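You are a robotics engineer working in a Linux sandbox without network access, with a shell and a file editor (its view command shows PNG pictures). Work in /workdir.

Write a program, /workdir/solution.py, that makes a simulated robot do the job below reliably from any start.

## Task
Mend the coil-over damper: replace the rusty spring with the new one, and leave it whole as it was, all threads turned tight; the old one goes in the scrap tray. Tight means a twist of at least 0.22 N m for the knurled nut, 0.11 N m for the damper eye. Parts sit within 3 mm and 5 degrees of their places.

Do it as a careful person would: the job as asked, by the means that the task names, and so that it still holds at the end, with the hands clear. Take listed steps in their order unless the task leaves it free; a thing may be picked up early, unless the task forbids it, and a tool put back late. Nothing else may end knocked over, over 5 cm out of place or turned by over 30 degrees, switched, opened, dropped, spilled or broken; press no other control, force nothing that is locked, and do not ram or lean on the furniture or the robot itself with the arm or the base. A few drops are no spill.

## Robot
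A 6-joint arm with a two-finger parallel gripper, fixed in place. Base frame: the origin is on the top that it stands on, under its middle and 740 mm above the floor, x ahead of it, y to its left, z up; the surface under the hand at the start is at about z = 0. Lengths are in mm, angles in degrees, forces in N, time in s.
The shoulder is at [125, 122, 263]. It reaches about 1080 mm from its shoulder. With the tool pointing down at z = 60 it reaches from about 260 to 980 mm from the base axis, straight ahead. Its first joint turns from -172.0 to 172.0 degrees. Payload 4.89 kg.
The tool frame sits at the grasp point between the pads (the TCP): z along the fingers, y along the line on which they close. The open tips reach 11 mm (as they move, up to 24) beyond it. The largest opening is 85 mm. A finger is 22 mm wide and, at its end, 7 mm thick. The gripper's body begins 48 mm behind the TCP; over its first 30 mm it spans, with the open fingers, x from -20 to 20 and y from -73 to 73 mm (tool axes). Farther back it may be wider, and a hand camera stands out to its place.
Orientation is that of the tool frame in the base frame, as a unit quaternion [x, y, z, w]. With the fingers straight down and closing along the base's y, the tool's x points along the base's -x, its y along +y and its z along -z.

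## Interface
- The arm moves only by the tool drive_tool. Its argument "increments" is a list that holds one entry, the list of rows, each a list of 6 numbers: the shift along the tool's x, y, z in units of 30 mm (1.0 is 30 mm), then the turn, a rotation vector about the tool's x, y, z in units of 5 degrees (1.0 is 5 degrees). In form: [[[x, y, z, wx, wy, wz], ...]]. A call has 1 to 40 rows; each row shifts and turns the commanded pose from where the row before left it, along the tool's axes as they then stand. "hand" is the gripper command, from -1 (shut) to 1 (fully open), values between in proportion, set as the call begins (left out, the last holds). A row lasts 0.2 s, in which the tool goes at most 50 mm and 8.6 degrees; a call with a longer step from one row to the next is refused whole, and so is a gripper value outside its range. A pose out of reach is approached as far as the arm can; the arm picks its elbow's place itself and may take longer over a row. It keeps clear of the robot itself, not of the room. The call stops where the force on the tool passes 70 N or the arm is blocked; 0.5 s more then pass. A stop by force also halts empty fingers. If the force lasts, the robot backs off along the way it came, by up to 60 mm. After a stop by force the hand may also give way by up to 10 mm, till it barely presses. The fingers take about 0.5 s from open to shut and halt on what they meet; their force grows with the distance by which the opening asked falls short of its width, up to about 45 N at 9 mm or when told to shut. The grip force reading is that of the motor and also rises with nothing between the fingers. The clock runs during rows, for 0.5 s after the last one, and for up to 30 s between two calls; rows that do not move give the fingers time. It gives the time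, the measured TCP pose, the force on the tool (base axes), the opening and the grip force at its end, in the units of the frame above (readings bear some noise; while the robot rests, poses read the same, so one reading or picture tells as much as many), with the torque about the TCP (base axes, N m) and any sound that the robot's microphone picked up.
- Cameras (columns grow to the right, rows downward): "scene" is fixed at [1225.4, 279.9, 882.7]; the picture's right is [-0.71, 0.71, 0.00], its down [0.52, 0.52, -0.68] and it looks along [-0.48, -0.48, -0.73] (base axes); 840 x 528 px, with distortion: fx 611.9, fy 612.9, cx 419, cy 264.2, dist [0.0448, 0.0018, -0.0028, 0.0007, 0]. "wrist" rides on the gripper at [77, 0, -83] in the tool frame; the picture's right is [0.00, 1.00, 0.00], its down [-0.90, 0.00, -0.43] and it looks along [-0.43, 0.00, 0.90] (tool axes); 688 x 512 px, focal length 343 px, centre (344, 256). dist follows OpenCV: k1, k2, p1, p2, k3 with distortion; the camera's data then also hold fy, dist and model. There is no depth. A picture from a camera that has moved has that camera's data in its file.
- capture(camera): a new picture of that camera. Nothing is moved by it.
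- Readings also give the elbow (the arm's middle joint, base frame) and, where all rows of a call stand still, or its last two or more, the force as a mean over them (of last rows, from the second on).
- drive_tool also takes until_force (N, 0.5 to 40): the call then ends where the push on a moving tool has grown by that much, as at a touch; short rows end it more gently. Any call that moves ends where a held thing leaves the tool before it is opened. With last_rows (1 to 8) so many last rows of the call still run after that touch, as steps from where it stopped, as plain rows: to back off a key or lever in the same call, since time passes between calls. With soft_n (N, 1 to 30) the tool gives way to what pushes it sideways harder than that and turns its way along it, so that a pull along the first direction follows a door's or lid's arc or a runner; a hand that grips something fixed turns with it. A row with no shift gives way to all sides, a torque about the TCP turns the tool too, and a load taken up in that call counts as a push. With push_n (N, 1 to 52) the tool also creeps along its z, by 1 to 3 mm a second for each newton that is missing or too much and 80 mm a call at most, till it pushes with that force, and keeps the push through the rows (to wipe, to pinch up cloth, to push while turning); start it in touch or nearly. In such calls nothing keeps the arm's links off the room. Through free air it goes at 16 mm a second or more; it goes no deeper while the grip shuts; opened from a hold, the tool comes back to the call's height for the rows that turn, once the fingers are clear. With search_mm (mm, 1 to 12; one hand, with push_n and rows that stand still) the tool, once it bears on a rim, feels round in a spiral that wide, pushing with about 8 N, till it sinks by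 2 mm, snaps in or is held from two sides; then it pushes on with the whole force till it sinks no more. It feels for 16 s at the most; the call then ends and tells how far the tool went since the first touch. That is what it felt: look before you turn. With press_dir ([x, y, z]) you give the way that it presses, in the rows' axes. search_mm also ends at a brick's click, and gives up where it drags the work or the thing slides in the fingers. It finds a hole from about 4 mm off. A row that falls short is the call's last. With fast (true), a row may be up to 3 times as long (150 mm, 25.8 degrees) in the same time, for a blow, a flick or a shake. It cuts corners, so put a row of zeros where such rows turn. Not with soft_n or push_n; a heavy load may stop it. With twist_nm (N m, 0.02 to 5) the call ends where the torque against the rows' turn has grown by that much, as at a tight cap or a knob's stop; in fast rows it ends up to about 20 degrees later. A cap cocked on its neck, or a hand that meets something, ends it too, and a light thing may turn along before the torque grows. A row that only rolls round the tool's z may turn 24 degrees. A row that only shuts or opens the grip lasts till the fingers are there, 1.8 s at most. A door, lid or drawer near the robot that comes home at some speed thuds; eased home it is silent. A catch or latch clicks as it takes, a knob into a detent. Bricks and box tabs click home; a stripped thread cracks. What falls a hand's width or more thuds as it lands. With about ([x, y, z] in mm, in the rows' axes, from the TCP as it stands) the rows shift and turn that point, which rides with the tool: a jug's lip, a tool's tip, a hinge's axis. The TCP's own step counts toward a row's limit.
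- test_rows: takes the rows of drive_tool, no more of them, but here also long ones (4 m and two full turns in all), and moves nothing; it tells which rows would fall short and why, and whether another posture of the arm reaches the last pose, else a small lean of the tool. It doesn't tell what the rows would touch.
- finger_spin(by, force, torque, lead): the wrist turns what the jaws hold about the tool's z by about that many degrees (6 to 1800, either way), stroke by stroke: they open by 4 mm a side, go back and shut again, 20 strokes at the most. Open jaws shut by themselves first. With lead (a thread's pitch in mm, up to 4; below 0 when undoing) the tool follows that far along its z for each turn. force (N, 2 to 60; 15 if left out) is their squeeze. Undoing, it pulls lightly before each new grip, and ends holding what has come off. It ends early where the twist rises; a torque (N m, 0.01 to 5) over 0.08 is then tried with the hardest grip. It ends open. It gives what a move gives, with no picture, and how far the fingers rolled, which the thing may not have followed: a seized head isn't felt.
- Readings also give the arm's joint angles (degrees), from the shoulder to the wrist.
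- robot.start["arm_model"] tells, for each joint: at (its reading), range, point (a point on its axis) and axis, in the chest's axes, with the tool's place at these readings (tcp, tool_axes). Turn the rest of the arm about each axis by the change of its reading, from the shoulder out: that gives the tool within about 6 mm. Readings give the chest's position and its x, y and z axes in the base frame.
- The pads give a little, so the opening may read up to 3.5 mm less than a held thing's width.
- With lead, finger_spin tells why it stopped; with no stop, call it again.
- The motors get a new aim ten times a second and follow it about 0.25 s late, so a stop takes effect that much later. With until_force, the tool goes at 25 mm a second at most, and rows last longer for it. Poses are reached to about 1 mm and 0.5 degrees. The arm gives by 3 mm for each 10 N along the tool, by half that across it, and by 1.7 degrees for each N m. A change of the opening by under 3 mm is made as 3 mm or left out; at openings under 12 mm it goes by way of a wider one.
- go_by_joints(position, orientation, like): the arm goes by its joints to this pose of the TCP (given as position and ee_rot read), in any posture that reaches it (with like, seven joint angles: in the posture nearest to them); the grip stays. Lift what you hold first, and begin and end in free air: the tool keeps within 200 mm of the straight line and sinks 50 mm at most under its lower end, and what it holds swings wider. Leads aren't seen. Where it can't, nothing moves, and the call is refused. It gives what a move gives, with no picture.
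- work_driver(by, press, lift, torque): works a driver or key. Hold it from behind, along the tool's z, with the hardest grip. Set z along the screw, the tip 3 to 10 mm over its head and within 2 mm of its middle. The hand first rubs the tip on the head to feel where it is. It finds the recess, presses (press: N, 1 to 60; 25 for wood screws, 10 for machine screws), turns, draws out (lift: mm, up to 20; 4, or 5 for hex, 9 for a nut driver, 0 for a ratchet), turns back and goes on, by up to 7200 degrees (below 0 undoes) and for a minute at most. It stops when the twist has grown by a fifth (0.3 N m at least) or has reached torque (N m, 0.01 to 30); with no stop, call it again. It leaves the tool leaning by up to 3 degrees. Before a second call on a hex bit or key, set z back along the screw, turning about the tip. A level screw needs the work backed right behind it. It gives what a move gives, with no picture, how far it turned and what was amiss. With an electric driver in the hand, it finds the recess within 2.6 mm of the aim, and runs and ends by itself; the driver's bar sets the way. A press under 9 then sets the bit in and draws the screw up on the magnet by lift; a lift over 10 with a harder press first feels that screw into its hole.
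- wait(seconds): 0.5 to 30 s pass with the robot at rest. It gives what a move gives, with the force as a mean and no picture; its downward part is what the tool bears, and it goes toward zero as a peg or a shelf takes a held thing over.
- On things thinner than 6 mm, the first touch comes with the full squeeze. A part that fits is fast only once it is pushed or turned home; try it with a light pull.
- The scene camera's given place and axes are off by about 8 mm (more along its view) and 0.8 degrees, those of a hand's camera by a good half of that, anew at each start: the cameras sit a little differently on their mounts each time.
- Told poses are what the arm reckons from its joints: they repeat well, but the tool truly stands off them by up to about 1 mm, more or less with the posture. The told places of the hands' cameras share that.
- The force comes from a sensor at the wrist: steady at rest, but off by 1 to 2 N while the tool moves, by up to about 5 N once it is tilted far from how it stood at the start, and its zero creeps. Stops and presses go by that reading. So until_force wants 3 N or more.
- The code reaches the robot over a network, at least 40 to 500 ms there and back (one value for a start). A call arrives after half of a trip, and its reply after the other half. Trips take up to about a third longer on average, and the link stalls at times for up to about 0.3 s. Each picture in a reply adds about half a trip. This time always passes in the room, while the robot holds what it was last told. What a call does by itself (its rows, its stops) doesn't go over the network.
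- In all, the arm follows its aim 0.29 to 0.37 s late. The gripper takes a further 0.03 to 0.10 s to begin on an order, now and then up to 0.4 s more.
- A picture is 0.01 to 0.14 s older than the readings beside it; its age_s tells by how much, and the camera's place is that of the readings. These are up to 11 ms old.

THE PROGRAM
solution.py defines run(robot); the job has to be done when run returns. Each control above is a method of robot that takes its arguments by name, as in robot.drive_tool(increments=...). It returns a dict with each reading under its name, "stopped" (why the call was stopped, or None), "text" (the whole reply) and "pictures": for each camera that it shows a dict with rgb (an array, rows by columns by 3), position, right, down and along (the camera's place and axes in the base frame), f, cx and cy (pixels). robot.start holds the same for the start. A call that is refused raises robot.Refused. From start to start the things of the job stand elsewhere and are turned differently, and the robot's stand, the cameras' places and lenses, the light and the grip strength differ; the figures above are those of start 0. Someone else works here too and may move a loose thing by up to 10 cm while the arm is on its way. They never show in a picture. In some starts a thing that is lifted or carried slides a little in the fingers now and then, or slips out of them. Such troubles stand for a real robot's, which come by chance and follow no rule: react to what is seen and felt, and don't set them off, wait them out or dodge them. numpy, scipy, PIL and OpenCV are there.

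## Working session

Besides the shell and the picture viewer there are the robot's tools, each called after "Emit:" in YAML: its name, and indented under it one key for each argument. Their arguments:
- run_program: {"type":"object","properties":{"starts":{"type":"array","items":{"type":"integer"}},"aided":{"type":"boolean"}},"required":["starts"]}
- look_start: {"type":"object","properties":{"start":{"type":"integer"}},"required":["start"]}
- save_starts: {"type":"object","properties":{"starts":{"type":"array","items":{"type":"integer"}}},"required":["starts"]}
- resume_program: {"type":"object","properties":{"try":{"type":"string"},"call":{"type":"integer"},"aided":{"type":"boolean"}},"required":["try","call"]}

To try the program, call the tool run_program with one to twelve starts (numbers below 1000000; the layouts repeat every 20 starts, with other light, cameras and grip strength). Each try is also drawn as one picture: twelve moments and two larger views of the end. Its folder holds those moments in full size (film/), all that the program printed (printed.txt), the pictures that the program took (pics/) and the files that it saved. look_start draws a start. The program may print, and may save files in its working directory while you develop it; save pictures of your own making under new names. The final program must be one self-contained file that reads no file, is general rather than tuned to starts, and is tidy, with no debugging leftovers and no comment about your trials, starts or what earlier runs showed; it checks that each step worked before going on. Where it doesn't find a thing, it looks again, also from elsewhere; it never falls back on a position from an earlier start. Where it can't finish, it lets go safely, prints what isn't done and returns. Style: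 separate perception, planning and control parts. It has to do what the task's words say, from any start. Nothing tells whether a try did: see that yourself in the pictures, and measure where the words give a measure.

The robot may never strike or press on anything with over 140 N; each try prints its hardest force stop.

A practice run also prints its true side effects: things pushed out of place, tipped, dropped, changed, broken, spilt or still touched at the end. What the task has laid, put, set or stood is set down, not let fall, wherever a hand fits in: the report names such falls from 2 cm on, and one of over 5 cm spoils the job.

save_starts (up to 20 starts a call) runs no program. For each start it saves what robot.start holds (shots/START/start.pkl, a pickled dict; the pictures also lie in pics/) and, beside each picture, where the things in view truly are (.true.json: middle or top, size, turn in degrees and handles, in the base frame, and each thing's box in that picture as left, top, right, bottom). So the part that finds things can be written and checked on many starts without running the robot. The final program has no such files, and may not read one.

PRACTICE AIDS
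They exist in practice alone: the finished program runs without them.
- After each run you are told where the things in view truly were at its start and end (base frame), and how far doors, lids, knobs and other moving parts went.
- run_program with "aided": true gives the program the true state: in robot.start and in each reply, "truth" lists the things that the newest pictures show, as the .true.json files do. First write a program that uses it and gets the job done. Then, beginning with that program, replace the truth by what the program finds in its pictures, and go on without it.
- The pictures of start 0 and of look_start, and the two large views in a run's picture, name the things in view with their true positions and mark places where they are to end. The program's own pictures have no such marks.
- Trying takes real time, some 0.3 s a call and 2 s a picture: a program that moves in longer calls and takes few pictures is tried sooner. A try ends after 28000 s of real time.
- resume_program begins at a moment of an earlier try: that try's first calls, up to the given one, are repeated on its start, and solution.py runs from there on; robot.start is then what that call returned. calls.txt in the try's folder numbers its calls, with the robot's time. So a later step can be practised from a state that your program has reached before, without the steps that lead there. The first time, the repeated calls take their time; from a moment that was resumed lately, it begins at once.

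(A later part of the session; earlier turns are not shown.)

```bash
cd /workdir && sed -n 930,1500p dev/main.py
```

```text
        near = [self.look_from(posture((*damper[:2, 3], 320), middle + turn)) for turn in (-45, 135)]
        damper, self.mount, quality = calibrate(near, damper)
        if quality > 0.5:
            near += [self.look_from(posture((*damper[:2, 3], 215), middle + turn)) for turn in (135, 45, -45, -135)]
            damper, self.mount, quality = calibrate(near, damper)
        if quality < 0.5:
            raise Setback('the damper does not look as expected')
        for view in views:
            view.pose = view.told @ self.mount
        views += near[:2]
        world.things['damper'] = DAMPER, damper
        for part in (OLD_SPRING, RETAINER, NUT, EYE):
            world.put(part, damper @ rise(part.seat))
        world.things['tray'] = TRAY, settle(views, TRAY_OUTLINE, tray, world.bodies())[0]
        spring = find_part(views, NEW_SPRING, [scatter(damper[:3, 3], 600, 5, NEW_SPRING.rests[0])], world.bodies())
        if spring[1] > 0.5:
            world.put(NEW_SPRING, spring[0])
        world.bench = bare_bench(views, damper[:3, 3], world.bodies())
        self.last_seen[NEW_SPRING] = damper[:3, 3]
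        self.locate(NEW_SPRING)

    def places(self, part, centre, radius, step):
        """Sets of poses that a part may have come to: on the bench round a point, or on the rod."""
        upright = part.rests[0]
        on_rod = [self.world.pose('damper') @ rise(height) @ rest
                  for height in np.arange(part.seat, ROD_TOP + 1, 2) for rest in upright]
        return [scatter(centre, radius, step, rests) for rests in part.rests] + [np.array(on_rod)]

    def locate(self, part):
        """Make sure that a part's pose is known, looking for it from more and more places."""
        if part in self.world.things:
            return
        centre, tried = self.last_seen[part], []
        ring = [(0, 0, 0), (0, 0, 130), (0, 0, -130)] + [(*(200 * way), 0) for way in circle(6)]
        for x, y, turn in ring:
            point = centre + (x, y, 0)
            point = point * min(1, 820 / norm(point[:2]))
            tool = posture((*point[:2], 330), easy_yaw(point) + turn)
            if min(self.planner.clearance(tool, 85)) < 15:
                continue
            view = self.look_from(tool)
            poses = np.vstack(self.places(part, centre, 450, max(5, part.solid.radius / 5)))
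            for _ in range(2):
                for other in tried:
                    poses = poses[norm(poses[:, :2, 3] - other, axis=1) > 50]
                guess = hunt([view], [(part.solid, np.eye(4))], poses, self.world.bodies())
                if guess is None:
                    break
                if self.inspect(part, apply(guess, part.solid.middle)):
                    return
                tried.append(guess[:2, 3])
            tried = tried[-2:]
        raise Setback(f'the {part.name} is not to be seen')

    def inspect(self, part, point):
        """Look closely at a point from two sides and note the part's pose if it is there."""
        tools = list(itertools.islice(self.planner.vantages(point), 5))
        if not tools:
            return False
        other = max(tools, key=lambda tool: norm(turn_of(tool @ inv(tools[0]))) - tool[2, 3] / 2)
        views, screens = [self.look_from(tool) for tool in (other, tools[0])], self.world.bodies()
        pose, quality = find_part(views, part, self.places(part, point, 70, 3), screens)
        if pose is None:
            return False
        free, free_quality = settle(views, part.solid, pose, screens, (5, 5, 8, 15, 15, 15), (20, 14, 10, 6, 4, 3, 2))
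        if free_quality > quality + 0.15:
            pose, quality = free, free_quality
        if quality > part.likeness:
            self.world.put(part, pose)
        return quality > part.likeness

    def recheck(self, part):
        """Look at a part from where the hand is and update its pose; returns how far off that was."""
        known, view, screens = self.world.pose(part), [self.look()], self.world.bodies(part)
        pose, quality = settle(view, part.solid, known, screens)
        if quality < part.likeness + 0.1 and not self.world.on_rod(known):
            found = find_part(view, part, [scatter(known[:3, 3], 140, 3, part.rests[0])], screens)
            pose, quality = max((pose, quality), found, key=lambda fit: fit[1])
        if quality < part.likeness:
            self.lose(part)
            raise Setback(f'the {part.name} is not where it was')
        if part.round and tilt(pose) < 1:
            pose = frame(pose[:3, 3], turn_of(known))
        self.world.put(part, pose)
        return norm(apply(pose, part.solid.corners) - apply(known, part.solid.corners), axis=1).max()

    def lose(self, part):
        self.last_seen[part] = apply(self.world.things.pop(part)[1], part.solid.middle)

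    def tray_moved(self):
        known = self.world.pose('tray')
        pose = find_tray([self.look(hide_load=True)], known[:3, 3], 140, self.world.bodies('tray'))
        if pose is None or norm(pose[:2, 3] - known[:2, 3]) < 12:
            return False
        self.world.things['tray'] = TRAY, pose
        return True

    def check_hold(self):
        """See how the held part sits in the fingers."""
        part, before = self.load
        hold = measure_hold(self.look(), part, self.arm.pose, before)
        slide = apply(hold, part.solid.middle) - apply(before, part.solid.middle)
        if norm(slide) > 12:
            self.load = part, frame(slide) @ before
            raise Setback(f'the {part.name} has slid too far in the fingers')
        self.load = part, hold

    # ---- taking and setting down

    def approach(self, part, goals, swings):
        """Hover over a part, ready for a grasp that suits one of the goals; returns the Plan."""
        arm, world, steady = self.arm, self.world, False
        for _ in range(6):
            plan = self.planner.transfer(part, goals, swings, arm.aim)
            if plan is None:
                raise Setback(f'the {part.name} cannot be gripped where it is')
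            if steady and norm(plan.tool[:2, 3] - arm.aim[:2, 3]) < 6 and norm(turn_of(plan.tool @ inv(arm.aim))) < 12:
                return plan
            lift = part.solid.heights(world.pose(part))[1] + 16 - fingers(round(plan.gap)).heights(plan.tool)[0]
            if abs(arm.gap - plan.gap) > 3:
                arm.open(plan.gap)
            self.travel(rise(lift) @ plan.tool)
            steady = part.thread and world.on_rod(world.pose(part)) or self.recheck(part) < 6
        raise Setback(f'the {part.name} does not keep still')

    def take(self, part, goals, swings):
        """Grip a part so that it can go to one of the goals, and lift it clear."""
        arm, world = self.arm, self.world
        plan = self.approach(part, goals, swings)
        on_rod = world.on_rod(world.pose(part))
        arm.fly(glide(arm.aim, rise(arm.aim[2, 3] - plan.tool[2, 3]) @ plan.tool))
        if arm.feel(plan.tool):
            self.planner.balked.append(plan.tool)
            self.lose(part)
            raise Setback(f'the fingers met something on the way to the {part.name}')
        if on_rod and part.thread:
            plan.hold = self.unscrew(part)
        elif self.recheck(part) > 5:
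            raise Setback(f'the {part.name} has moved')
        else:
            arm.grip(plan.width)
        del world.things[part]
        self.load = part, plan.hold
        if not arm.lift(ROD_TOP + 15 - self.foot() if on_rod else 25, step=8):
            raise Setback(f'the {part.name} is caught')
        self.check_hold()

    def choose(self, goals):
        """The easiest of these poses for the held part."""
        goal = self.planner.destination(*self.load, self.arm.gap, goals)[0]
        if goal is None:
            raise Setback(f'the {self.load[0].name} cannot be brought there as it is held')
        return goal

    def carry(self, goal, lift):
        """Bring the held part to hang this far over a pose, allowing for how it sits in the fingers."""
        self.travel(rise(lift + SAG) @ goal @ inv(self.load[1]))
        for _ in range(2):
            self.check_hold()
            self.arm.fly(glide(self.arm.aim, rise(lift) @ goal @ inv(self.load[1]), 8))

    def foot(self):
        part, hold = self.load
        return part.solid.heights(self.arm.pose @ hold)[0]

    def lower(self, floor, slack):
        """Lower the held part till it touches; True if that was about at the floor's height."""
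        arm = self.arm
        touched = self.foot() - floor > 8 and arm.feel(rise(floor + 6 - self.foot()) @ arm.aim)
        touched = touched or arm.feel(rise(floor - slack - 3 - self.foot()) @ arm.aim, step=1.2, force=3)
        return touched and abs(self.foot() - floor) < slack

    def release(self):
        """Open the fingers and rise clear of the part."""
        arm, (part, hold) = self.arm, self.load
        pose, self.load = arm.pose @ hold, None
        self.world.put(part, pose)
        arm.open(min(85, arm.gap + 16))
        top = max(part.solid.heights(pose)[1], ROD_TOP * self.world.on_rod(pose))
        arm.lift(top + 16 - fingers(round(arm.gap)).heights(arm.aim)[0])

    def leave(self, goal):
        """Let go of a part that has touched down at about this pose, and see that it has stayed."""
        part = self.load[0]
        self.release()
        shift = apply(self.world.pose(part), part.solid.middle) - apply(goal, part.solid.middle)
        self.world.put(part, frame((*shift[:2], 0)) @ goal)
        self.recheck(part)

    def set_down(self, goals):
        goal = self.choose(goals)
        self.carry(goal, 16)
        if not self.lower(0, 8):
            self.world.block(goal[:3, 3])
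            raise Setback('something is in the way on the bench')
        self.leave(goal)

    def put_aside(self):
        """Set the held part down on free bench as it hangs, by feel alone."""
        arm, (part, hold) = self.arm, self.load
        if self.world.on_rod(arm.pose @ hold):
            arm.lift(max(0, ROD_TOP + 15 - self.foot()))
        hanging = part.resting(frame(turn=turn_of(arm.pose @ hold)))
        goal = self.choose(self.world.bench_goals(part, [turn @ hanging for turn in UPRIGHT], 110))
        self.travel(rise(16 + SAG) @ goal @ inv(hold))
        if not self.lower(0, SAG):
            self.world.block(goal[:3, 3])
            raise Setback('something is in the way on the bench')
        self.release()
        self.lose(part)

    def rearrange(self, part):
        """Bring a part that lies badly to open bench: upright if that can be done, else on its side."""
        for rests, room in ((UPRIGHT, 130), (part.lying, 150)):
            goals = self.world.bench_goals(part, rests, room)
            if self.planner.transfer(part, goals, ANY_SWING, self.arm.aim):
                self.take(part, goals, ANY_SWING)
                return self.set_down(goals)
        self.draw_out(part)

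    def draw_out(self, part):
        """Draw a part that is hemmed in into the open, with the fingertips resting on it."""
        arm, way = self.arm, self.planner.drag(part)
        if way is None or self.world.on_rod(self.world.pose(part)):
            raise Setback(f'the {part.name} cannot be gripped where it is')
        tool, shift = way
        arm.open(3)
        self.travel(rise(25) @ tool)
        if arm.feel(rise(-4) @ tool, step=1.5):
            arm.lift(-1)
            arm.feel(frame(shift) @ arm.aim, force=12)
        self.world.put(part, frame(shift / 2) @ self.world.pose(part))
        arm.lift(40)
        arm.open(85)
        self.lose(part)

    def fetch(self, part, goals, swings):
        """Take a part for one of the goals, first rearranging it as often as that needs."""
        for _ in range(5):
            self.locate(part)
            if self.planner.transfer(part, goals, swings, self.arm.aim):
                return self.take(part, goals, swings)
            self.rearrange(part)
        raise Setback(f'the {part.name} cannot be gripped as it has to be')

    # ---- threads

    def stroke_start(self, part, yaw, way):
        """The tool's yaw at which a part with this yaw is gripped for the longest stroke this way (+1, -1)."""
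        end = self.arm.yaw_limits()[way < 0]
        return end if part.round else end + way * (way * (yaw - end) % 180)

    def regrip(self, part, foot, yaw, way):
        """Let go of a part on its thread, wind the wrist back and grip it again, square on the rod."""
        arm = self.arm
        grasp, width = part.grasp()
        arm.open(max(part.widths) + 14)
        start = self.stroke_start(part, yaw, way)
        arm.roll(start - angles(arm.aim)[0])
        arm.fly(glide(arm.aim, frame((*self.world.pose('damper')[:2, 3], foot), (0, 0, start)) @ grasp, 5))
        arm.grip(width)
        return inv(grasp)

    def is_fast(self, extra=0.0):
        """Try with a light pull whether the held part is on its thread; it stays raised if it is not."""
        arm = self.arm
        height = arm.aim[2, 3] + extra
        arm.lift(extra + 2.5, still=3)
        if arm.pose[2, 3] - height > 1.5 and arm.lift_force > -3.5:
            return False
        arm.lift(-2.5)
        return True

    def unscrew(self, part):
        """Undo a part stroke by stroke till it is free; returns its pose in the tool frame."""
        arm, thread, pose = self.arm, part.thread, self.world.pose(part)
        foot, yaw = pose[2, 3], heading(pose[:, 0])
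        for _ in range(int(2 * thread.turns) + 6):
            hold = self.regrip(part, foot, yaw, 1)
            angle = arm.yaw_limits()[1] - angles(arm.aim)[0]
            if not arm.roll(angle):
                raise Setback(f'the {part.name} does not turn')
            lead = thread.pitch * angle / 360
            foot, yaw = min(foot + lead, max(foot, part.seat + thread.pitch * thread.turns)), angles(arm.aim)[0]
            self.world.put(part, frame((*pose[:2, 3], foot), (0, 0, yaw)))
            if not self.is_fast(lead):
                return hold
        raise Setback(f'the {part.name} does not come off')

    def start_thread(self, part):
        """Turn the held part, which rests on its thread, about the rod till it is fast; returns the angle."""
        arm, axis = self.arm, frame(self.world.pose('damper')[:3, 3])
        angle = angles(arm.aim)[0] - arm.yaw_limits()[0]
        arm.lift(-0.8)
        turns = np.linspace(0, angle, math.ceil(angle / 8) + 1)[1:]
        arm.follow([axis @ rise(-part.thread.pitch * turn / 360) @ spin(-turn) @ inv(axis) @ arm.aim for turn in turns],
                   twist_nm=part.thread.torque)
        arm.lift(0.8)
        if not self.is_fast():
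            raise Setback(f'the thread of the {part.name} did not take')
        return angle

    def screw_home(self, part, left):
        """Turn a part that is on its thread, with about this angle left, till it is tight."""
        arm, thread = self.arm, part.thread
        for _ in range(int(2 * thread.turns) + 6):
            hold = self.regrip(part, part.seat + thread.pitch * max(0, left) / 360, angles(arm.aim)[0], -1)
            self.load = part, hold
            start, end = angles(arm.aim)[0], arm.yaw_limits()[0]
            quick = np.clip(left - 55, 0, start - end)
            arm.lift(-thread.pitch * np.clip(left, 0, start - end) / 360)
            guard = {'twist_nm': thread.torque / 2}
            if not (arm.roll(-quick, **guard) and arm.roll(end - angles(arm.aim)[0], 5, **guard)):
                while arm.twist < thread.torque and angles(arm.aim)[0] > end + 2:
                    arm.roll(-2, still=1)
                if arm.twist >= thread.torque:
                    return left - (start - angles(arm.aim)[0])
            left -= start - angles(arm.aim)[0]
        raise Setback(f'the {part.name} does not get tight')

    # ---- the steps of the job

    def remove(self, part):
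        """Take a part off the damper and park it on the bench."""
        self.locate(part)
        if self.world.on_rod(self.world.pose(part)):
            goals = self.world.bench_goals(part, UPRIGHT, 110)
            self.fetch(part, goals, [0])
            self.set_down(goals)

    def scrap(self, part):
        """Set a part down in the scrap tray."""
        world = self.world
        self.locate(part)
        if world.in_tray(part, world.pose(part)) and not self.planner.transfer(part, world.tray_goals(part), ANY_SWING,
                                                                                self.arm.aim):
            return
        self.fetch(part, world.tray_goals(part), ANY_SWING)
        for _ in range(4):
            goal = self.choose(world.tray_goals(part))
            self.carry(goal, TRAY_RIM + 12)
            if not self.tray_moved():
                if self.lower(TRAY_FLOOR, 8):
                    break
                self.arm.lift(TRAY_RIM + 16 - self.foot())
        else:
            raise Setback(f'the {part.name} does not go into the tray')
        self.leave(goal)
        self.tray_moved()
        if not world.in_tray(part, world.pose(part)):
            raise Setback(f'the {part.name} is not in the tray')

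    def fit(self, part):
        """Put a part on the damper, and turn it tight if it has a thread."""
        arm, world, damper, thread = self.arm, self.world, self.world.pose('damper'), part.thread
        floor = part.seat + (thread.pitch * thread.turns if thread else 0)
        lift = ROD_TOP + 10 - floor
        goals = [damper @ rise(floor) @ turn for turn in (UPRIGHT if part.round else (spin(0), spin(180)))]
        self.fetch(part, goals, (0, -15, 15, -30, 30) if part is NEW_SPRING else [0])
        goal = self.choose(goals)
        if thread:
            self.travel(rise(lift + SAG) @ goal @ inv(self.load[1]))
            turn = self.stroke_start(part, heading(damper[:, 0]) - thread.slack, -1) - angles(arm.aim)[0]
            goal = goal @ spin(turn if part.round else 180 * round(turn / 180) - thread.slack)
        for _ in range(3):
            self.carry(goal, lift)
            if self.lower(floor, 2.8):
                break
            arm.search(3, 8)
            if self.foot() < floor + 2.8 or self.lower(floor, 2.8):
                break
            arm.lift(ROD_TOP + 10 - self.foot())
        else:
            raise Setback(f'the {part.name} does not go onto the damper')
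        if thread:
            self.screw_home(part, 360 * thread.turns - self.start_thread(part))
        self.release()
        pose, quality = settle([self.look()], part.solid, world.pose(part), world.bodies(part), (1, 1, 3, 0, 0, 5))
        world.put(part, pose)
        if quality < 0.3 or abs(pose[2, 3] - part.seat) > 3.5 or norm(pose[:2, 3] - damper[:2, 3]) > 3:
            self.lose(part)
            raise Setback(f'the {part.name} does not sit as it should')

    def recover(self):
        """After a setback: leave the hand empty and in free air, without letting anything fall."""
        arm = self.arm
        if self.load and arm.width:
            part, hold = self.load
            if part.thread and self.world.on_rod(arm.pose @ hold) and self.foot() < ROD_TOP and self.is_fast():
                return self.release()
            return self.put_aside()
        if self.load:
            self.last_seen[self.load[0]] = arm.pose[:3, 3]
            self.world.things.pop(self.load[0], None)
            self.load = None
            arm.wait(4)
        arm.open(min(85, arm.gap + 12))
        arm.lift(max(0, min(90, 260 - arm.aim[2, 3])))
        arm.open(85)

    def withdraw(self):
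        point = self.arm.aim[:3, 3] * min(1, 620 / norm(self.arm.aim[:2, 3]))
        self.travel(posture((*point[:2], 400), easy_yaw(point)))

    def persist(self, step, *arguments):
        """Do a step, trying again after setbacks; returns None, or what went wrong last."""
        trouble = None
        for _ in range(8):
            try:
                if trouble:
                    self.recover()
                step(*arguments)
                return None
            except (Setback, self.robot.Refused) as error:
                trouble = str(error)
                print(f'Setback: {trouble}.')
        return trouble


def run(robot):
    mechanic = Mechanic(robot)
    steps = [('find the damper, the new spring and the tray', mechanic.survey)]
    steps += [(f'take off the {part.name}', mechanic.remove, part) for part in (EYE, NUT, RETAINER)]
    steps += [('put the rusty spring in the scrap tray', mechanic.scrap, OLD_SPRING)]
    steps += [(f'fit the {part.name}', mechanic.fit, part) for part in (NEW_SPRING, RETAINER, NUT, EYE)]
    for index, (_, *step) in enumerate(steps):
        trouble = mechanic.persist(*step)
        if trouble:
            mechanic.persist(mechanic.recover)
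            print(f'Stopped: {trouble}. Not done: ' + '; '.join(name for name, *_ in steps[index:]) + '.')
            break
    else:
        print('The damper is mended and the rusty spring is in the scrap tray.')
    mechanic.persist(mechanic.withdraw)
```

```bash
cd /workdir && cat dev/hooks.py dev/drops.py dev/build.sh; ls runs | tail -20; grep -v '^      #' runs/012_start5/log.txt | cut -c1-200 | tail -60
```

```text
# ---- development hooks (never part of the final program)
import pickle as _pk, time as _tm, traceback as _tb
DROP = {}      # e.g. {('new spring', 1): (fraction of the travel, )}
class _Proxy:
    def __init__(s, robot):
        s.r = robot; s.Refused = robot.Refused; s.start = robot.start; s.n = 0; s.truth = {}; s.last = robot.start; s.pics = 0
    def note(s, r):
        s.n += 1
        for t in r.get('truth') or []:
            if 'centre' in t: s.truth[t['name']] = t
        if 'position' in r: s.last = r
        return r
    def drive_tool(s, **k):
        r = s.note(s.r.drive_tool(**k)); rows = k['increments'][0]
        o = {a: b for a, b in k.items() if a != 'increments'}
        ex = [x[:160] for x in r['text'].split('\n') if not x.startswith(('time_s','position','ee_rot','wrist_force','ft_torque','finger_gap','grasp_force','joint','elbow','chest','truth','mean force'))]
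        tool = frame(r['position'], Rotation.from_quat(r['ee_rot']).as_rotvec(degrees=True)); y, l = angles(tool)
        _log(f"      #{s.n} t={r['time_s']} rows={len(rows)} {o} p={r['position']} yaw={y:.1f} lean={np.round(l,1).tolist()} F={r.get('mean force', r['wrist_force'])} T={r['ft_torque'][2]} gap={r['finger_gap']} {ex if r['stopped'] or 'search_mm' in o or 'reach' in r['text'] else ''}")
        return r
    def capture(s, **k):
        r = s.note(s.r.capture(**k)); s.pics += 1
        _pk.dump({'pic': r['pictures'][k['camera']], 'state': {a: b for a, b in s.last.items() if a not in ('pictures', 'truth')}, 'truth': r.get('truth'), 'mount': _M[0].mount, 'things': {getattr(a, 'name', a): b[1] for a, b in _M[0].world.things.items()}, 'load': _M[0].load and (_M[0].load[0].name, _M[0].load[1])}, open(f'v{s.pics:03d}.pkl', 'wb'))
        _log(f"      #{s.n} picture v{s.pics:03d}"); return r
    def wait(s, **k): return s.note(s.r.wait(**k))
_LOG = []; _M = []
def _log(x):
    if not _LOG: _LOG.append(open('log.txt', 'w'))
    _LOG[0].write(x + '\n'); _LOG[0].flush()
def _fmt(x):
    if isinstance(x, Part): return x.name
    if isinstance(x, Plan): return f'Plan(tool={_fmt(x.tool)} gap={x.gap})'
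    if isinstance(x, np.ndarray) and x.shape == (4, 4):
        if tilt(x) > 115: y, l = angles(x); return f'<{np.round(x[:3,3],1).tolist()} yaw {y:.0f} lean {np.round(l).tolist()}>'
        return f'<{np.round(x[:3,3],1).tolist()} head {heading(x[:,0]):.1f} tilt {tilt(x):.1f}>'
    if isinstance(x, tuple): return '(' + ', '.join(map(_fmt, x)) + ')'
    if isinstance(x, (float, np.floating)): return f'{x:.2f}'
    if isinstance(x, np.ndarray): return str(np.round(x, 1).tolist())[:80]
    return type(x).__name__ if isinstance(x, (list, Solid, View)) or callable(x) else str(x)[:80]
def _truth(part):
    m = _M[0]; t = m.robot.truth.get(part.name)
    pose = m.arm.pose @ m.load[1] if m.load and m.load[0] is part else m.world.pose(part)
    if t is None or pose is None: return ''
    return f" TRUE {t['centre']} yaw {t['yaw']} tilt {t.get('tilt')} err {np.round(apply(pose, part.solid.middle) - t['centre'], 1).tolist()}"
def _wrap(owner, name):
    f = owner[name] if isinstance(owner, dict) else getattr(owner, name)
    def g(*a, **k):
        t0 = _tm.process_time(); args = a if isinstance(owner, dict) else a[1:]
        top = name in ('survey', 'remove', 'scrap', 'fit', 'recover', 'rearrange', 'unscrew', 'inspect', 'draw_out')
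        if top: _log(f"== {name} {_fmt(args)} at call {_M[0].robot.n}")
        try: r = f(*a, **k)
        except Setback as e: _log(f'  !! {name}: {e}'); raise
        part = next((x for x in args if isinstance(x, Part)), _M[0].load[0] if _M[0].load else None)
        _log(f"  {name}({part.name if part else ''}) -> {_fmt(r)} [{_tm.process_time()-t0:.1f}s]" + (_truth(part) if part and owner is Mechanic else '') + (f' foot {_M[0].foot():.1f}' if name == 'lower' else ''))
        return r
    if isinstance(owner, dict): owner[name] = g
    else: setattr(owner, name, g)
for _n in 'survey remove scrap fit recover rearrange unscrew inspect recheck carry lower start_thread screw_home tray_moved draw_out take check_hold put_aside choose'.split(): _wrap(Mechanic, _n)
_wrap(Planner, 'transfer'); _wrap(Planner, 'drag')
for _n in 'find_damper calibrate find_leaflet find_tray find_part measure_hold settle'.split(): _wrap(globals(), _n)
_init = Mechanic.__init__
def _init2(s, robot): _M.append(s); _init(s, robot)
Mechanic.__init__ = _init2
_run = run
def run(robot):
    try: _run(_Proxy(robot))
    except Exception: _log(_tb.format_exc()); print(_tb.format_exc()[-900:])


# ---- deliberate drops, to exercise the recoveries (development only)
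_carry = Mechanic.carry; _done = {}; _rng = []
def _carry2(s, goal, lift):
    if not _rng: _rng.append(np.random.default_rng(int(abs(np.sum(s.robot.start['pictures']['wrist']['rgb'][::50, ::50].astype(int))))))
    rng = _rng[0]; part = s.load[0]; key = part.name, _STEP[0]
    if key not in _done:
        _done[key] = rng.random() < PDROP
        if _done[key]:
            path = s.planner.route(s.arm.aim, rise(lift + SAG) @ goal @ inv(s.load[1]), s.arm.gap, s.load)
            s.arm.fly(path[:max(1, int(len(path) * rng.random()))])
            s.arm.send([[0, 0, 0, 0, rng.choice([-1, 1]) * rng.random() * 1.5, 0]] * 2)
            _log(f'  ** DROP {part.name} foot {s.foot():.0f} at {np.round(s.arm.aim[:3, 3])}'); print('DROP', part.name, round(s.foot()))
            s.arm.open(s.arm.gap + 8)
            raise Setback('the part slipped out of the fingers')
    return _carry(s, goal, lift)
Mechanic.carry = _carry2
_STEP = ['']; _persist = Mechanic.persist
def _persist2(s, step, *a): _STEP[0] = 'fit' if step.__func__ is Mechanic.fit else 'off'; return _persist(s, step, *a)
Mechanic.persist = _persist2
PDROP = 0.35
#!/bin/sh
cat /workdir/dev/main.py /workdir/dev/hooks.py "$@" > /workdir/solution.py
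009_start15
009_start2
009_start4
009_start8
009_start9
010_start0
010_start1
010_start8
011_start0
011_start1
011_start15
011_start8
012_start17
012_start2
012_start3
012_start4
012_start5
012_start6
012_start7
012_start9
== inspect (rusty spring, [1016.1, -134.0, 24.8]) at call 204
  settle() -> (<[1019.6, -143.0, 0.0] head -1.3 tilt 0.0>, 0.99) [0.0s]
  settle() -> (<[1082.0, -160.2, 24.8] head -105.6 tilt 90.0>, 0.45) [0.0s]
  find_part(rusty spring) -> (<[1019.6, -143.0, 0.0] head -1.3 tilt 0.0>, 0.99) [0.9s]
  settle() -> (<[1022.1, -144.5, -7.8] head -4.8 tilt 7.9>, 0.79) [0.0s]
  inspect(rusty spring) -> True [1.0s] TRUE [1018.0, -142.0, 49.0] yaw 20.0 tilt 180 err [1.6, -1.0, -4.0]
  transfer(rusty spring) -> Plan(tool=<[1017.2, -138.6, 83.6] yaw -61 lean [14.0, -26.0]> gap=76) [0.7s]
  transfer(rusty spring) -> Plan(tool=<[1017.2, -138.6, 83.6] yaw -61 lean [14.0, -26.0]> gap=76) [0.6s]
  transfer(rusty spring) -> Plan(tool=<[1017.2, -138.6, 83.6] yaw -61 lean [14.0, -26.0]> gap=76) [0.6s]
  settle() -> (<[1019.7, -147.0, 0.0] head -4.7 tilt 0.0>, 0.06) [0.0s]
  settle() -> (<[1019.5, -149.4, 0.0] head -22.2 tilt 0.0>, 0.47) [0.0s]
  find_part(rusty spring) -> (<[1019.5, -149.4, 0.0] head -22.2 tilt 0.0>, 0.47) [0.0s]
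  recheck(rusty spring) -> 6.43 [0.1s] TRUE [1018.0, -142.0, 49.0] yaw 20.0 tilt 180 err [1.5, -7.4, -4.0]
  transfer(rusty spring) -> Plan(tool=<[1017.1, -145.1, 83.6] yaw -61 lean [14.0, -26.0]> gap=76) [0.5s]
  settle() -> (<[1019.9, -149.1, 0.0] head 16.7 tilt 0.0>, 0.26) [0.0s]
  settle() -> (<[1018.2, -151.8, 0.0] head -18.6 tilt 0.0>, 0.13) [0.0s]
  find_part(rusty spring) -> (<[1018.2, -151.8, 0.0] head -18.6 tilt 0.0>, 0.13) [0.1s]
  !! recheck: the rusty spring is not where it was
  !! take: the rusty spring is not where it was
  !! scrap: the rusty spring is not where it was
== recover () at call 213
  recover() -> None [0.0s]
== scrap (rusty spring) at call 216
  !! scrap: there is no clear way
== recover () at call 216
  recover() -> None [0.0s]
== scrap (rusty spring) at call 219
  !! scrap: there is no clear way
== recover () at call 219
  recover() -> None [0.0s]
== scrap (rusty spring) at call 222
  !! scrap: there is no clear way
== recover () at call 222
  recover() -> None [0.0s]
== scrap (rusty spring) at call 225
  !! scrap: there is no clear way
== recover () at call 225
  recover() -> None [0.0s]
== scrap (rusty spring) at call 228
  !! scrap: there is no clear way
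== recover () at call 228
  recover() -> None [0.0s]
== scrap (rusty spring) at call 231
  !! scrap: there is no clear way
== recover () at call 231
  recover() -> None [0.0s]
== recover () at call 234
  recover() -> None [0.0s]
== recover () at call 237
  recover() -> None [0.0s]
== recover () at call 240
  recover() -> None [0.0s]
== recover () at call 243
  recover() -> None [0.0s]
== recover () at call 246
  recover() -> None [0.0s]
== recover () at call 249
  recover() -> None [0.0s]
== recover () at call 252
  recover() -> None [0.0s]
```

```bash
cd /workdir && grep -v '^      #' runs/012_start17/log.txt | cut -c1-220 | head -150
```

```text
== survey () at call 0
  find_damper() -> <[350.0, -790.0, 0.0] head 0.0 tilt 0.0> [0.2s]
  find_damper() -> <[460.0, -685.0, 0.0] head 0.0 tilt 0.0> [0.1s]
  settle() -> (<[925.3, -628.9, 0.0] head -46.5 tilt 0.0>, 0.50) [0.0s]
  find_leaflet() -> <[925.3, -628.9, 0.0] head -46.5 tilt 0.0> [1.3s]
  settle() -> (<[617.3, -842.8, -0.0] head 135.0 tilt 0.0>, 0.65) [0.0s]
  find_tray() -> <[617.3, -842.8, -0.0] head 135.0 tilt 0.0> [0.2s]
  calibrate() -> (<[462.2, -682.8, 0.0] head 135.5 tilt 0.0>, <[-2.3, -2.1, -6.4] head 0.0 tilt 0.1>, 0.83) [0.5s]
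  calibrate() -> (<[462.3, -682.9, 0.0] head 134.4 tilt 0.0>, <[-3.1, -3.4, -5.8] head 0.2 tilt 0.2>, 0.78) [1.5s]
  settle() -> (<[615.8, -840.0, -0.0] head 134.5 tilt 0.0>, 0.91) [0.1s]
  settle() -> (<[316.1, -494.7, 0.0] head -0.0 tilt 0.0>, 1.00) [0.0s]
  find_part(new spring) -> (<[316.1, -494.7, 0.0] head -0.0 tilt 0.0>, 1.00) [0.2s]
  survey() -> None [4.6s]
== remove (damper eye) at call 17
  transfer(damper eye) -> Plan(tool=<[462.3, -682.9, 215.0] yaw -46 lean [0.0, -0.0]> gap=42) [0.0s]
  transfer(damper eye) -> Plan(tool=<[462.3, -682.9, 215.0] yaw -46 lean [0.0, -0.0]> gap=42) [0.0s]
  transfer(damper eye) -> Plan(tool=<[462.3, -682.9, 215.0] yaw -46 lean [0.0, -0.0]> gap=42) [0.0s]
== unscrew (damper eye) at call 21
  unscrew(damper eye) -> <[0.0, 0.0, 42.0] yaw 0 lean [-0.0, 0.0]> [0.2s] TRUE [463.0, -683.0, 202.0] yaw -87.0 tilt 0 err [-0.7, 0.1, -2.7]
  measure_hold(damper eye) -> <[0.1, -0.0, 42.5] yaw 0 lean [-0.0, -0.0]> [0.1s]
  check_hold(damper eye) -> None [0.1s] TRUE [463.0, -683.0, 218.0] yaw -87.0 tilt 0 err [-0.8, 0.4, -0.5]
  take(damper eye) -> None [0.4s] TRUE [463.0, -683.0, 218.0] yaw -87.0 tilt 0 err [-0.8, 0.4, -0.5]
  choose(damper eye) -> <[282.3, -632.9, 0.0] head -75.0 tilt 0.0> [0.0s] TRUE [463.0, -683.0, 218.0] yaw -87.0 tilt 0 err [-0.8, 0.4, -0.5]
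  measure_hold(damper eye) -> <[-0.3, -0.0, 42.5] yaw -0 lean [-0.0, -0.0]> [0.1s]
  check_hold(damper eye) -> None [0.1s] TRUE [283.0, -631.0, 62.0] yaw 105.0 tilt 0 err [-0.4, -1.1, -0.2]
  measure_hold(damper eye) -> <[-0.1, -0.0, 42.6] yaw 0 lean [-0.0, 0.0]> [0.1s]
  check_hold(damper eye) -> None [0.1s] TRUE [283.0, -631.0, 38.0] yaw 105.0 tilt 0 err [0.1, -1.0, -0.8]
  carry(damper eye) -> None [0.4s] TRUE [283.0, -631.0, 38.0] yaw 105.0 tilt 0 err [0.1, -1.1, -0.7]
  lower(damper eye) -> True [0.0s] TRUE [283.0, -631.0, 21.0] yaw 105.0 tilt 0 err [-0.7, -1.3, -0.3] foot -0.6
  settle() -> (<[281.9, -631.7, -0.0] head -75.6 tilt 0.0>, 0.89) [0.0s]
  recheck(damper eye) -> 0.80 [0.1s] TRUE [283.0, -631.0, 21.0] yaw 105.0 tilt 0 err [-1.1, -0.7, 0.3]
  remove(damper eye) -> None [0.9s] TRUE [283.0, -631.0, 21.0] yaw 105.0 tilt 0 err [-1.1, -0.7, 0.3]
== remove (knurled nut) at call 88
  transfer(knurled nut) -> Plan(tool=<[462.3, -682.9, 186.9] yaw -76 lean [0.0, -0.0]> gap=59) [0.1s]
  transfer(knurled nut) -> Plan(tool=<[462.3, -682.9, 186.9] yaw -76 lean [0.0, -0.0]> gap=59) [0.0s]
  transfer(knurled nut) -> Plan(tool=<[462.3, -682.9, 186.9] yaw -76 lean [0.0, -0.0]> gap=59) [0.0s]
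== unscrew (knurled nut) at call 92
  unscrew(knurled nut) -> <[0.0, 0.0, 24.9] yaw 0 lean [-0.0, 0.0]> [0.1s] TRUE [464.0, -683.0, 179.0] yaw -120.0 tilt 0 err [-1.7, 0.1, -3.0]
  measure_hold(knurled nut) -> <[0.1, 0.1, 25.2] yaw -0 lean [-1.0, -0.0]> [0.1s]
  check_hold(knurled nut) -> None [0.1s] TRUE [463.0, -682.0, 201.0] yaw -120.0 tilt 0 err [-0.4, -0.8, 0.6]
  take(knurled nut) -> None [0.4s] TRUE [463.0, -682.0, 201.0] yaw -120.0 tilt 0 err [-0.4, -0.8, 0.6]
  choose(knurled nut) -> <[452.3, -472.9, 0.0] head -60.0 tilt 0.0> [0.0s] TRUE [463.0, -682.0, 201.0] yaw -120.0 tilt 0 err [-0.4, -0.8, 0.6]
  ** DROP knurled nut foot 218 at [ 462. -683.  247.]
  !! remove: the part slipped out of the fingers
== recover () at call 145
  recover() -> None [0.0s]
== remove (knurled nut) at call 149
== inspect (knurled nut, [587.4, -922.1, 16.5]) at call 151
  inspect(knurled nut) -> False [0.0s]
== inspect (knurled nut, [632.4, -942.1, 16.5]) at call 151
  inspect(knurled nut) -> False [0.0s]
== inspect (knurled nut, [617.4, -747.1, 5.0]) at call 153
  settle() -> (<[613.2, -754.8, 0.0] head -0.1 tilt 0.0>, 0.38) [0.0s]
  settle() -> (<[603.6, -739.4, 16.5] head 16.3 tilt 90.0>, 0.47) [0.0s]
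  find_part(knurled nut) -> (<[603.6, -739.4, 16.5] head 16.3 tilt 90.0>, 0.47) [0.5s]
  settle() -> (<[603.5, -739.8, 17.1] head 16.9 tilt 91.9>, 0.42) [0.0s]
  inspect(knurled nut) -> False [0.7s]
== inspect (knurled nut, [527.4, -832.1, 16.5]) at call 157
  settle() -> (<[535.4, -836.1, 0.0] head 0.0 tilt 0.0>, 0.00) [0.0s]
  settle() -> (<[531.1, -833.9, 16.5] head -61.3 tilt 90.0>, 0.11) [0.0s]
  find_part(knurled nut) -> (<[531.1, -833.9, 16.5] head -61.3 tilt 90.0>, 0.11) [0.5s]
  settle() -> (<[531.1, -833.9, 16.5] head -61.3 tilt 90.0>, 0.00) [0.0s]
  inspect(knurled nut) -> False [0.6s]
== inspect (knurled nut, [282.4, -822.1, 5.0]) at call 163
  find_part(knurled nut) -> (None, 0) [0.5s]
  inspect(knurled nut) -> False [0.6s]
== inspect (knurled nut, [567.4, -877.1, 16.5]) at call 167
  inspect(knurled nut) -> False [0.0s]
== inspect (knurled nut, [242.4, -892.1, 5.0]) at call 169
  find_part(knurled nut) -> (None, 0) [0.2s]
  inspect(knurled nut) -> False [0.3s]
== inspect (knurled nut, [712.4, -862.1, 16.5]) at call 173
  inspect(knurled nut) -> False [0.0s]
== inspect (knurled nut, [522.4, -822.1, 16.5]) at call 175
  settle() -> (<[531.7, -835.6, 16.5] head -60.0 tilt 90.0>, 0.00) [0.0s]
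  find_part(knurled nut) -> (<[531.7, -835.6, 16.5] head -60.0 tilt 90.0>, 0.00) [0.5s]
  settle() -> (<[531.7, -835.6, 16.5] head -60.0 tilt 90.0>, 0.00) [0.0s]
  inspect(knurled nut) -> False [0.7s]
== inspect (knurled nut, [607.4, -742.1, 16.5]) at call 179
  settle() -> (<[600.6, -738.9, 16.5] head 30.2 tilt 90.0>, 0.62) [0.0s]
  find_part(knurled nut) -> (<[600.6, -738.9, 16.5] head 30.2 tilt 90.0>, 0.62) [0.5s]
  settle() -> (<[600.5, -738.9, 16.9] head 31.8 tilt 91.3>, 0.57) [0.0s]
  inspect(knurled nut) -> True [0.6s] TRUE [585.0, -924.0, 5.0] yaw -157.0 tilt 180 err [18.2, 180.8, 11.5]
  remove(knurled nut) -> None [10.3s] TRUE [585.0, -924.0, 5.0] yaw -157.0 tilt 180 err [18.2, 180.8, 11.5]
== remove (spring retainer) at call 183
  transfer(spring retainer) -> Plan(tool=<[462.3, -682.9, 172.4] yaw -61 lean [0.0, -0.0]> gap=79) [0.0s]
  transfer(spring retainer) -> Plan(tool=<[462.3, -682.9, 172.4] yaw -61 lean [0.0, -0.0]> gap=79) [0.0s]
  settle() -> (<[462.5, -682.8, 146.0] head 134.5 tilt 0.0>, 1.00) [0.0s]
  recheck(spring retainer) -> 0.15 [0.1s] TRUE [463.0, -682.0, 154.0] yaw 135.0 tilt 0 err [-0.5, -0.8, -0.0]
  transfer(spring retainer) -> Plan(tool=<[462.5, -682.8, 172.4] yaw -61 lean [0.0, -0.0]> gap=79) [0.0s]
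  settle() -> (<[462.5, -682.7, 146.0] head 133.6 tilt 0.0>, 1.00) [0.0s]
  recheck(spring retainer) -> 0.11 [0.1s] TRUE [463.0, -682.0, 154.0] yaw 135.0 tilt 0 err [-0.5, -0.7, -0.0]
  measure_hold(spring retainer) -> <[0.2, -0.1, 26.2] yaw -270 lean [0.0, 0.0]> [0.1s]
  check_hold(spring retainer) -> None [0.1s] TRUE [463.0, -683.0, 205.0] yaw 135.0 tilt 0 err [-0.9, -0.1, -0.5]
  take(spring retainer) -> None [0.4s] TRUE [463.0, -683.0, 205.0] yaw 135.0 tilt 0 err [-0.9, -0.1, -0.5]
  choose(spring retainer) -> <[452.3, -472.9, 0.0] head -150.0 tilt 0.0> [0.0s] TRUE [463.0, -683.0, 205.0] yaw 135.0 tilt 0 err [-0.9, -0.1, -0.5]
  ** DROP spring retainer foot 216 at [ 461. -648.  243.]
  !! remove: the part slipped out of the fingers
== recover () at call 195
  recover() -> None [0.0s]
== remove (spring retainer) at call 199
== inspect (spring retainer, [452.6, -594.3, 8.0]) at call 201
  settle() -> (<[450.6, -592.5, 0.0] head 1.2 tilt 0.0>, 0.99) [0.0s]
  settle() -> (<[464.5, -569.0, 27.0] head -33.2 tilt 90.0>, 0.25) [0.0s]
  settle() -> (<[450.4, -594.1, 16.0] yaw -2 lean [0.0, -0.0]>, 0.51) [0.0s]
  find_part(spring retainer) -> (<[450.6, -592.5, 0.0] head 1.2 tilt 0.0>, 0.99) [0.6s]
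  settle() -> (<[450.6, -592.5, 0.8] head 1.7 tilt 2.1>, 1.00) [0.1s]
  inspect(spring retainer) -> True [0.8s] TRUE [451.0, -592.0, 9.0] yaw 150.0 tilt 3 err [-0.4, -0.5, -1.0]
  remove(spring retainer) -> None [1.2s] TRUE [451.0, -592.0, 9.0] yaw 150.0 tilt 3 err [-0.4, -0.5, -1.0]
== scrap (rusty spring) at call 205
  transfer(rusty spring) -> Plan(tool=<[459.9, -678.5, 145.6] yaw -61 lean [15.0, -26.0]> gap=76) [0.5s]
  transfer(rusty spring) -> Plan(tool=<[459.9, -678.5, 145.6] yaw -61 lean [15.0, -26.0]> gap=76) [0.4s]
  settle() -> (<[462.3, -682.6, 62.0] head 136.5 tilt 0.0>, 0.93) [0.0s]
  recheck(rusty spring) -> 0.24 [0.1s] TRUE [463.0, -682.0, 107.0] yaw 135.0 tilt 0 err [-0.7, -0.6, 0.0]
  transfer(rusty spring) -> Plan(tool=<[459.9, -678.3, 145.6] yaw -61 lean [15.0, -26.0]> gap=76) [0.4s]
  settle() -> (<[462.3, -682.5, 62.0] head 130.7 tilt 0.0>, 0.76) [0.0s]
  recheck(rusty spring) -> 0.13 [0.0s] TRUE [463.0, -682.0, 107.0] yaw 135.0 tilt 0 err [-0.7, -0.5, 0.0]
  measure_hold(rusty spring) -> <[38.1, 0.2, 75.4] yaw 90 lean [-30.0, -0.0]> [0.1s]
  check_hold(rusty spring) -> None [0.1s] TRUE [463.0, -682.0, 240.0] yaw 135.0 tilt 0 err [-0.4, -0.6, -0.2]
  take(rusty spring) -> None [1.1s] TRUE [463.0, -682.0, 240.0] yaw 135.0 tilt 0 err [-0.4, -0.6, -0.2]
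  choose(rusty spring) -> <[615.8, -840.0, 4.0] head -120.5 tilt 0.0> [0.0s] TRUE [463.0, -682.0, 240.0] yaw 135.0 tilt 0 err [-0.4, -0.6, -0.2]
  ** DROP rusty spring foot 227 at [ 474. -693.  315.]
  !! scrap: the part slipped out of the fingers
== recover () at call 217
  recover() -> None [0.0s]
== scrap (rusty spring) at call 221
== inspect (rusty spring, [462.3, -682.9, 113.0]) at call 223
  settle() -> (<[461.4, -684.3, 62.0] head 131.4 tilt 0.0>, 1.00) [0.0s]
  find_part(rusty spring) -> (<[461.4, -684.3, 62.0] head 131.4 tilt 0.0>, 1.00) [0.7s]
  settle() -> (<[461.9, -684.0, 60.9] head 132.0 tilt 0.3>, 1.00) [0.0s]
  inspect(rusty spring) -> True [0.9s] TRUE [463.0, -684.0, 107.0] yaw 155.0 tilt 0 err [-1.6, -0.3, -0.0]
  transfer(rusty spring) -> Plan(tool=<[459.2, -679.8, 145.6] yaw -64 lean [13.0, -27.0]> gap=76) [0.4s]
  transfer(rusty spring) -> Plan(tool=<[459.2, -679.8, 145.6] yaw -64 lean [13.0, -27.0]> gap=76) [0.4s]
  settle() -> (<[462.2, -684.2, 62.0] head 132.4 tilt 0.0>, 0.91) [0.0s]
  recheck(rusty spring) -> 0.72 [0.0s] TRUE [463.0, -684.0, 107.0] yaw 155.0 tilt 0 err [-0.8, -0.2, 0.0]
  transfer(rusty spring) -> Plan(tool=<[459.9, -679.7, 145.6] yaw -64 lean [13.0, -27.0]> gap=76) [0.3s]
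  settle() -> (<[462.1, -684.5, 62.0] head 123.8 tilt 0.0>, 0.75) [0.0s]
  recheck(rusty spring) -> 0.28 [0.0s] TRUE [463.0, -684.0, 107.0] yaw 155.0 tilt 0 err [-0.9, -0.5, 0.0]
  measure_hold(rusty spring) -> <[38.6, 0.1, 75.2] yaw 90 lean [-30.0, -0.0]> [0.1s]
  check_hold(rusty spring) -> None [0.1s] TRUE [463.0, -684.0, 239.0] yaw 155.0 tilt 0 err [-0.3, 0.1, 0.6]
  take(rusty spring) -> None [1.0s] TRUE [463.0, -684.0, 239.0] yaw 155.0 tilt 0 err [-0.3, 0.1, 0.6]
  choose(rusty spring) -> <[615.8, -840.0, 4.0] head -120.5 tilt 0.0> [0.0s] TRUE [463.0, -684.0, 239.0] yaw 155.0 tilt 0 err [-0.3, 0.1, 0.6]
  measure_hold(rusty spring) -> <[39.1, 0.4, 74.7] yaw 90 lean [-31.0, -0.0]> [0.1s]
  check_hold(rusty spring) -> None [0.1s] TRUE [617.0, -840.0, 126.0] yaw -172.0 tilt 1 err [-1.2, 0.5, -0.1]
  measure_hold(rusty spring) -> <[39.2, 0.4, 75.1] yaw 90 lean [-31.0, -0.0]> [0.1s]
  check_hold(rusty spring) -> None [0.1s] TRUE [617.0, -840.0, 100.0] yaw -172.0 tilt 1 err [-0.8, -0.5, 0.6]
  carry(rusty spring) -> None [0.3s] TRUE [617.0, -840.0, 100.0] yaw -172.0 tilt 1 err [-0.8, -0.4, 0.6]
  settle(rusty spring) -> (<[619.6, -834.5, -0.0] head 134.1 tilt 0.0>, 0.92) [0.0s]
  find_tray(rusty spring) -> <[619.6, -834.5, -0.0] head 134.1 tilt 0.0> [0.1s]
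  tray_moved(rusty spring) -> False [0.1s] TRUE [617.0, -840.0, 100.0] yaw -172.0 tilt 1 err [-0.8, -0.4, 0.6]
```

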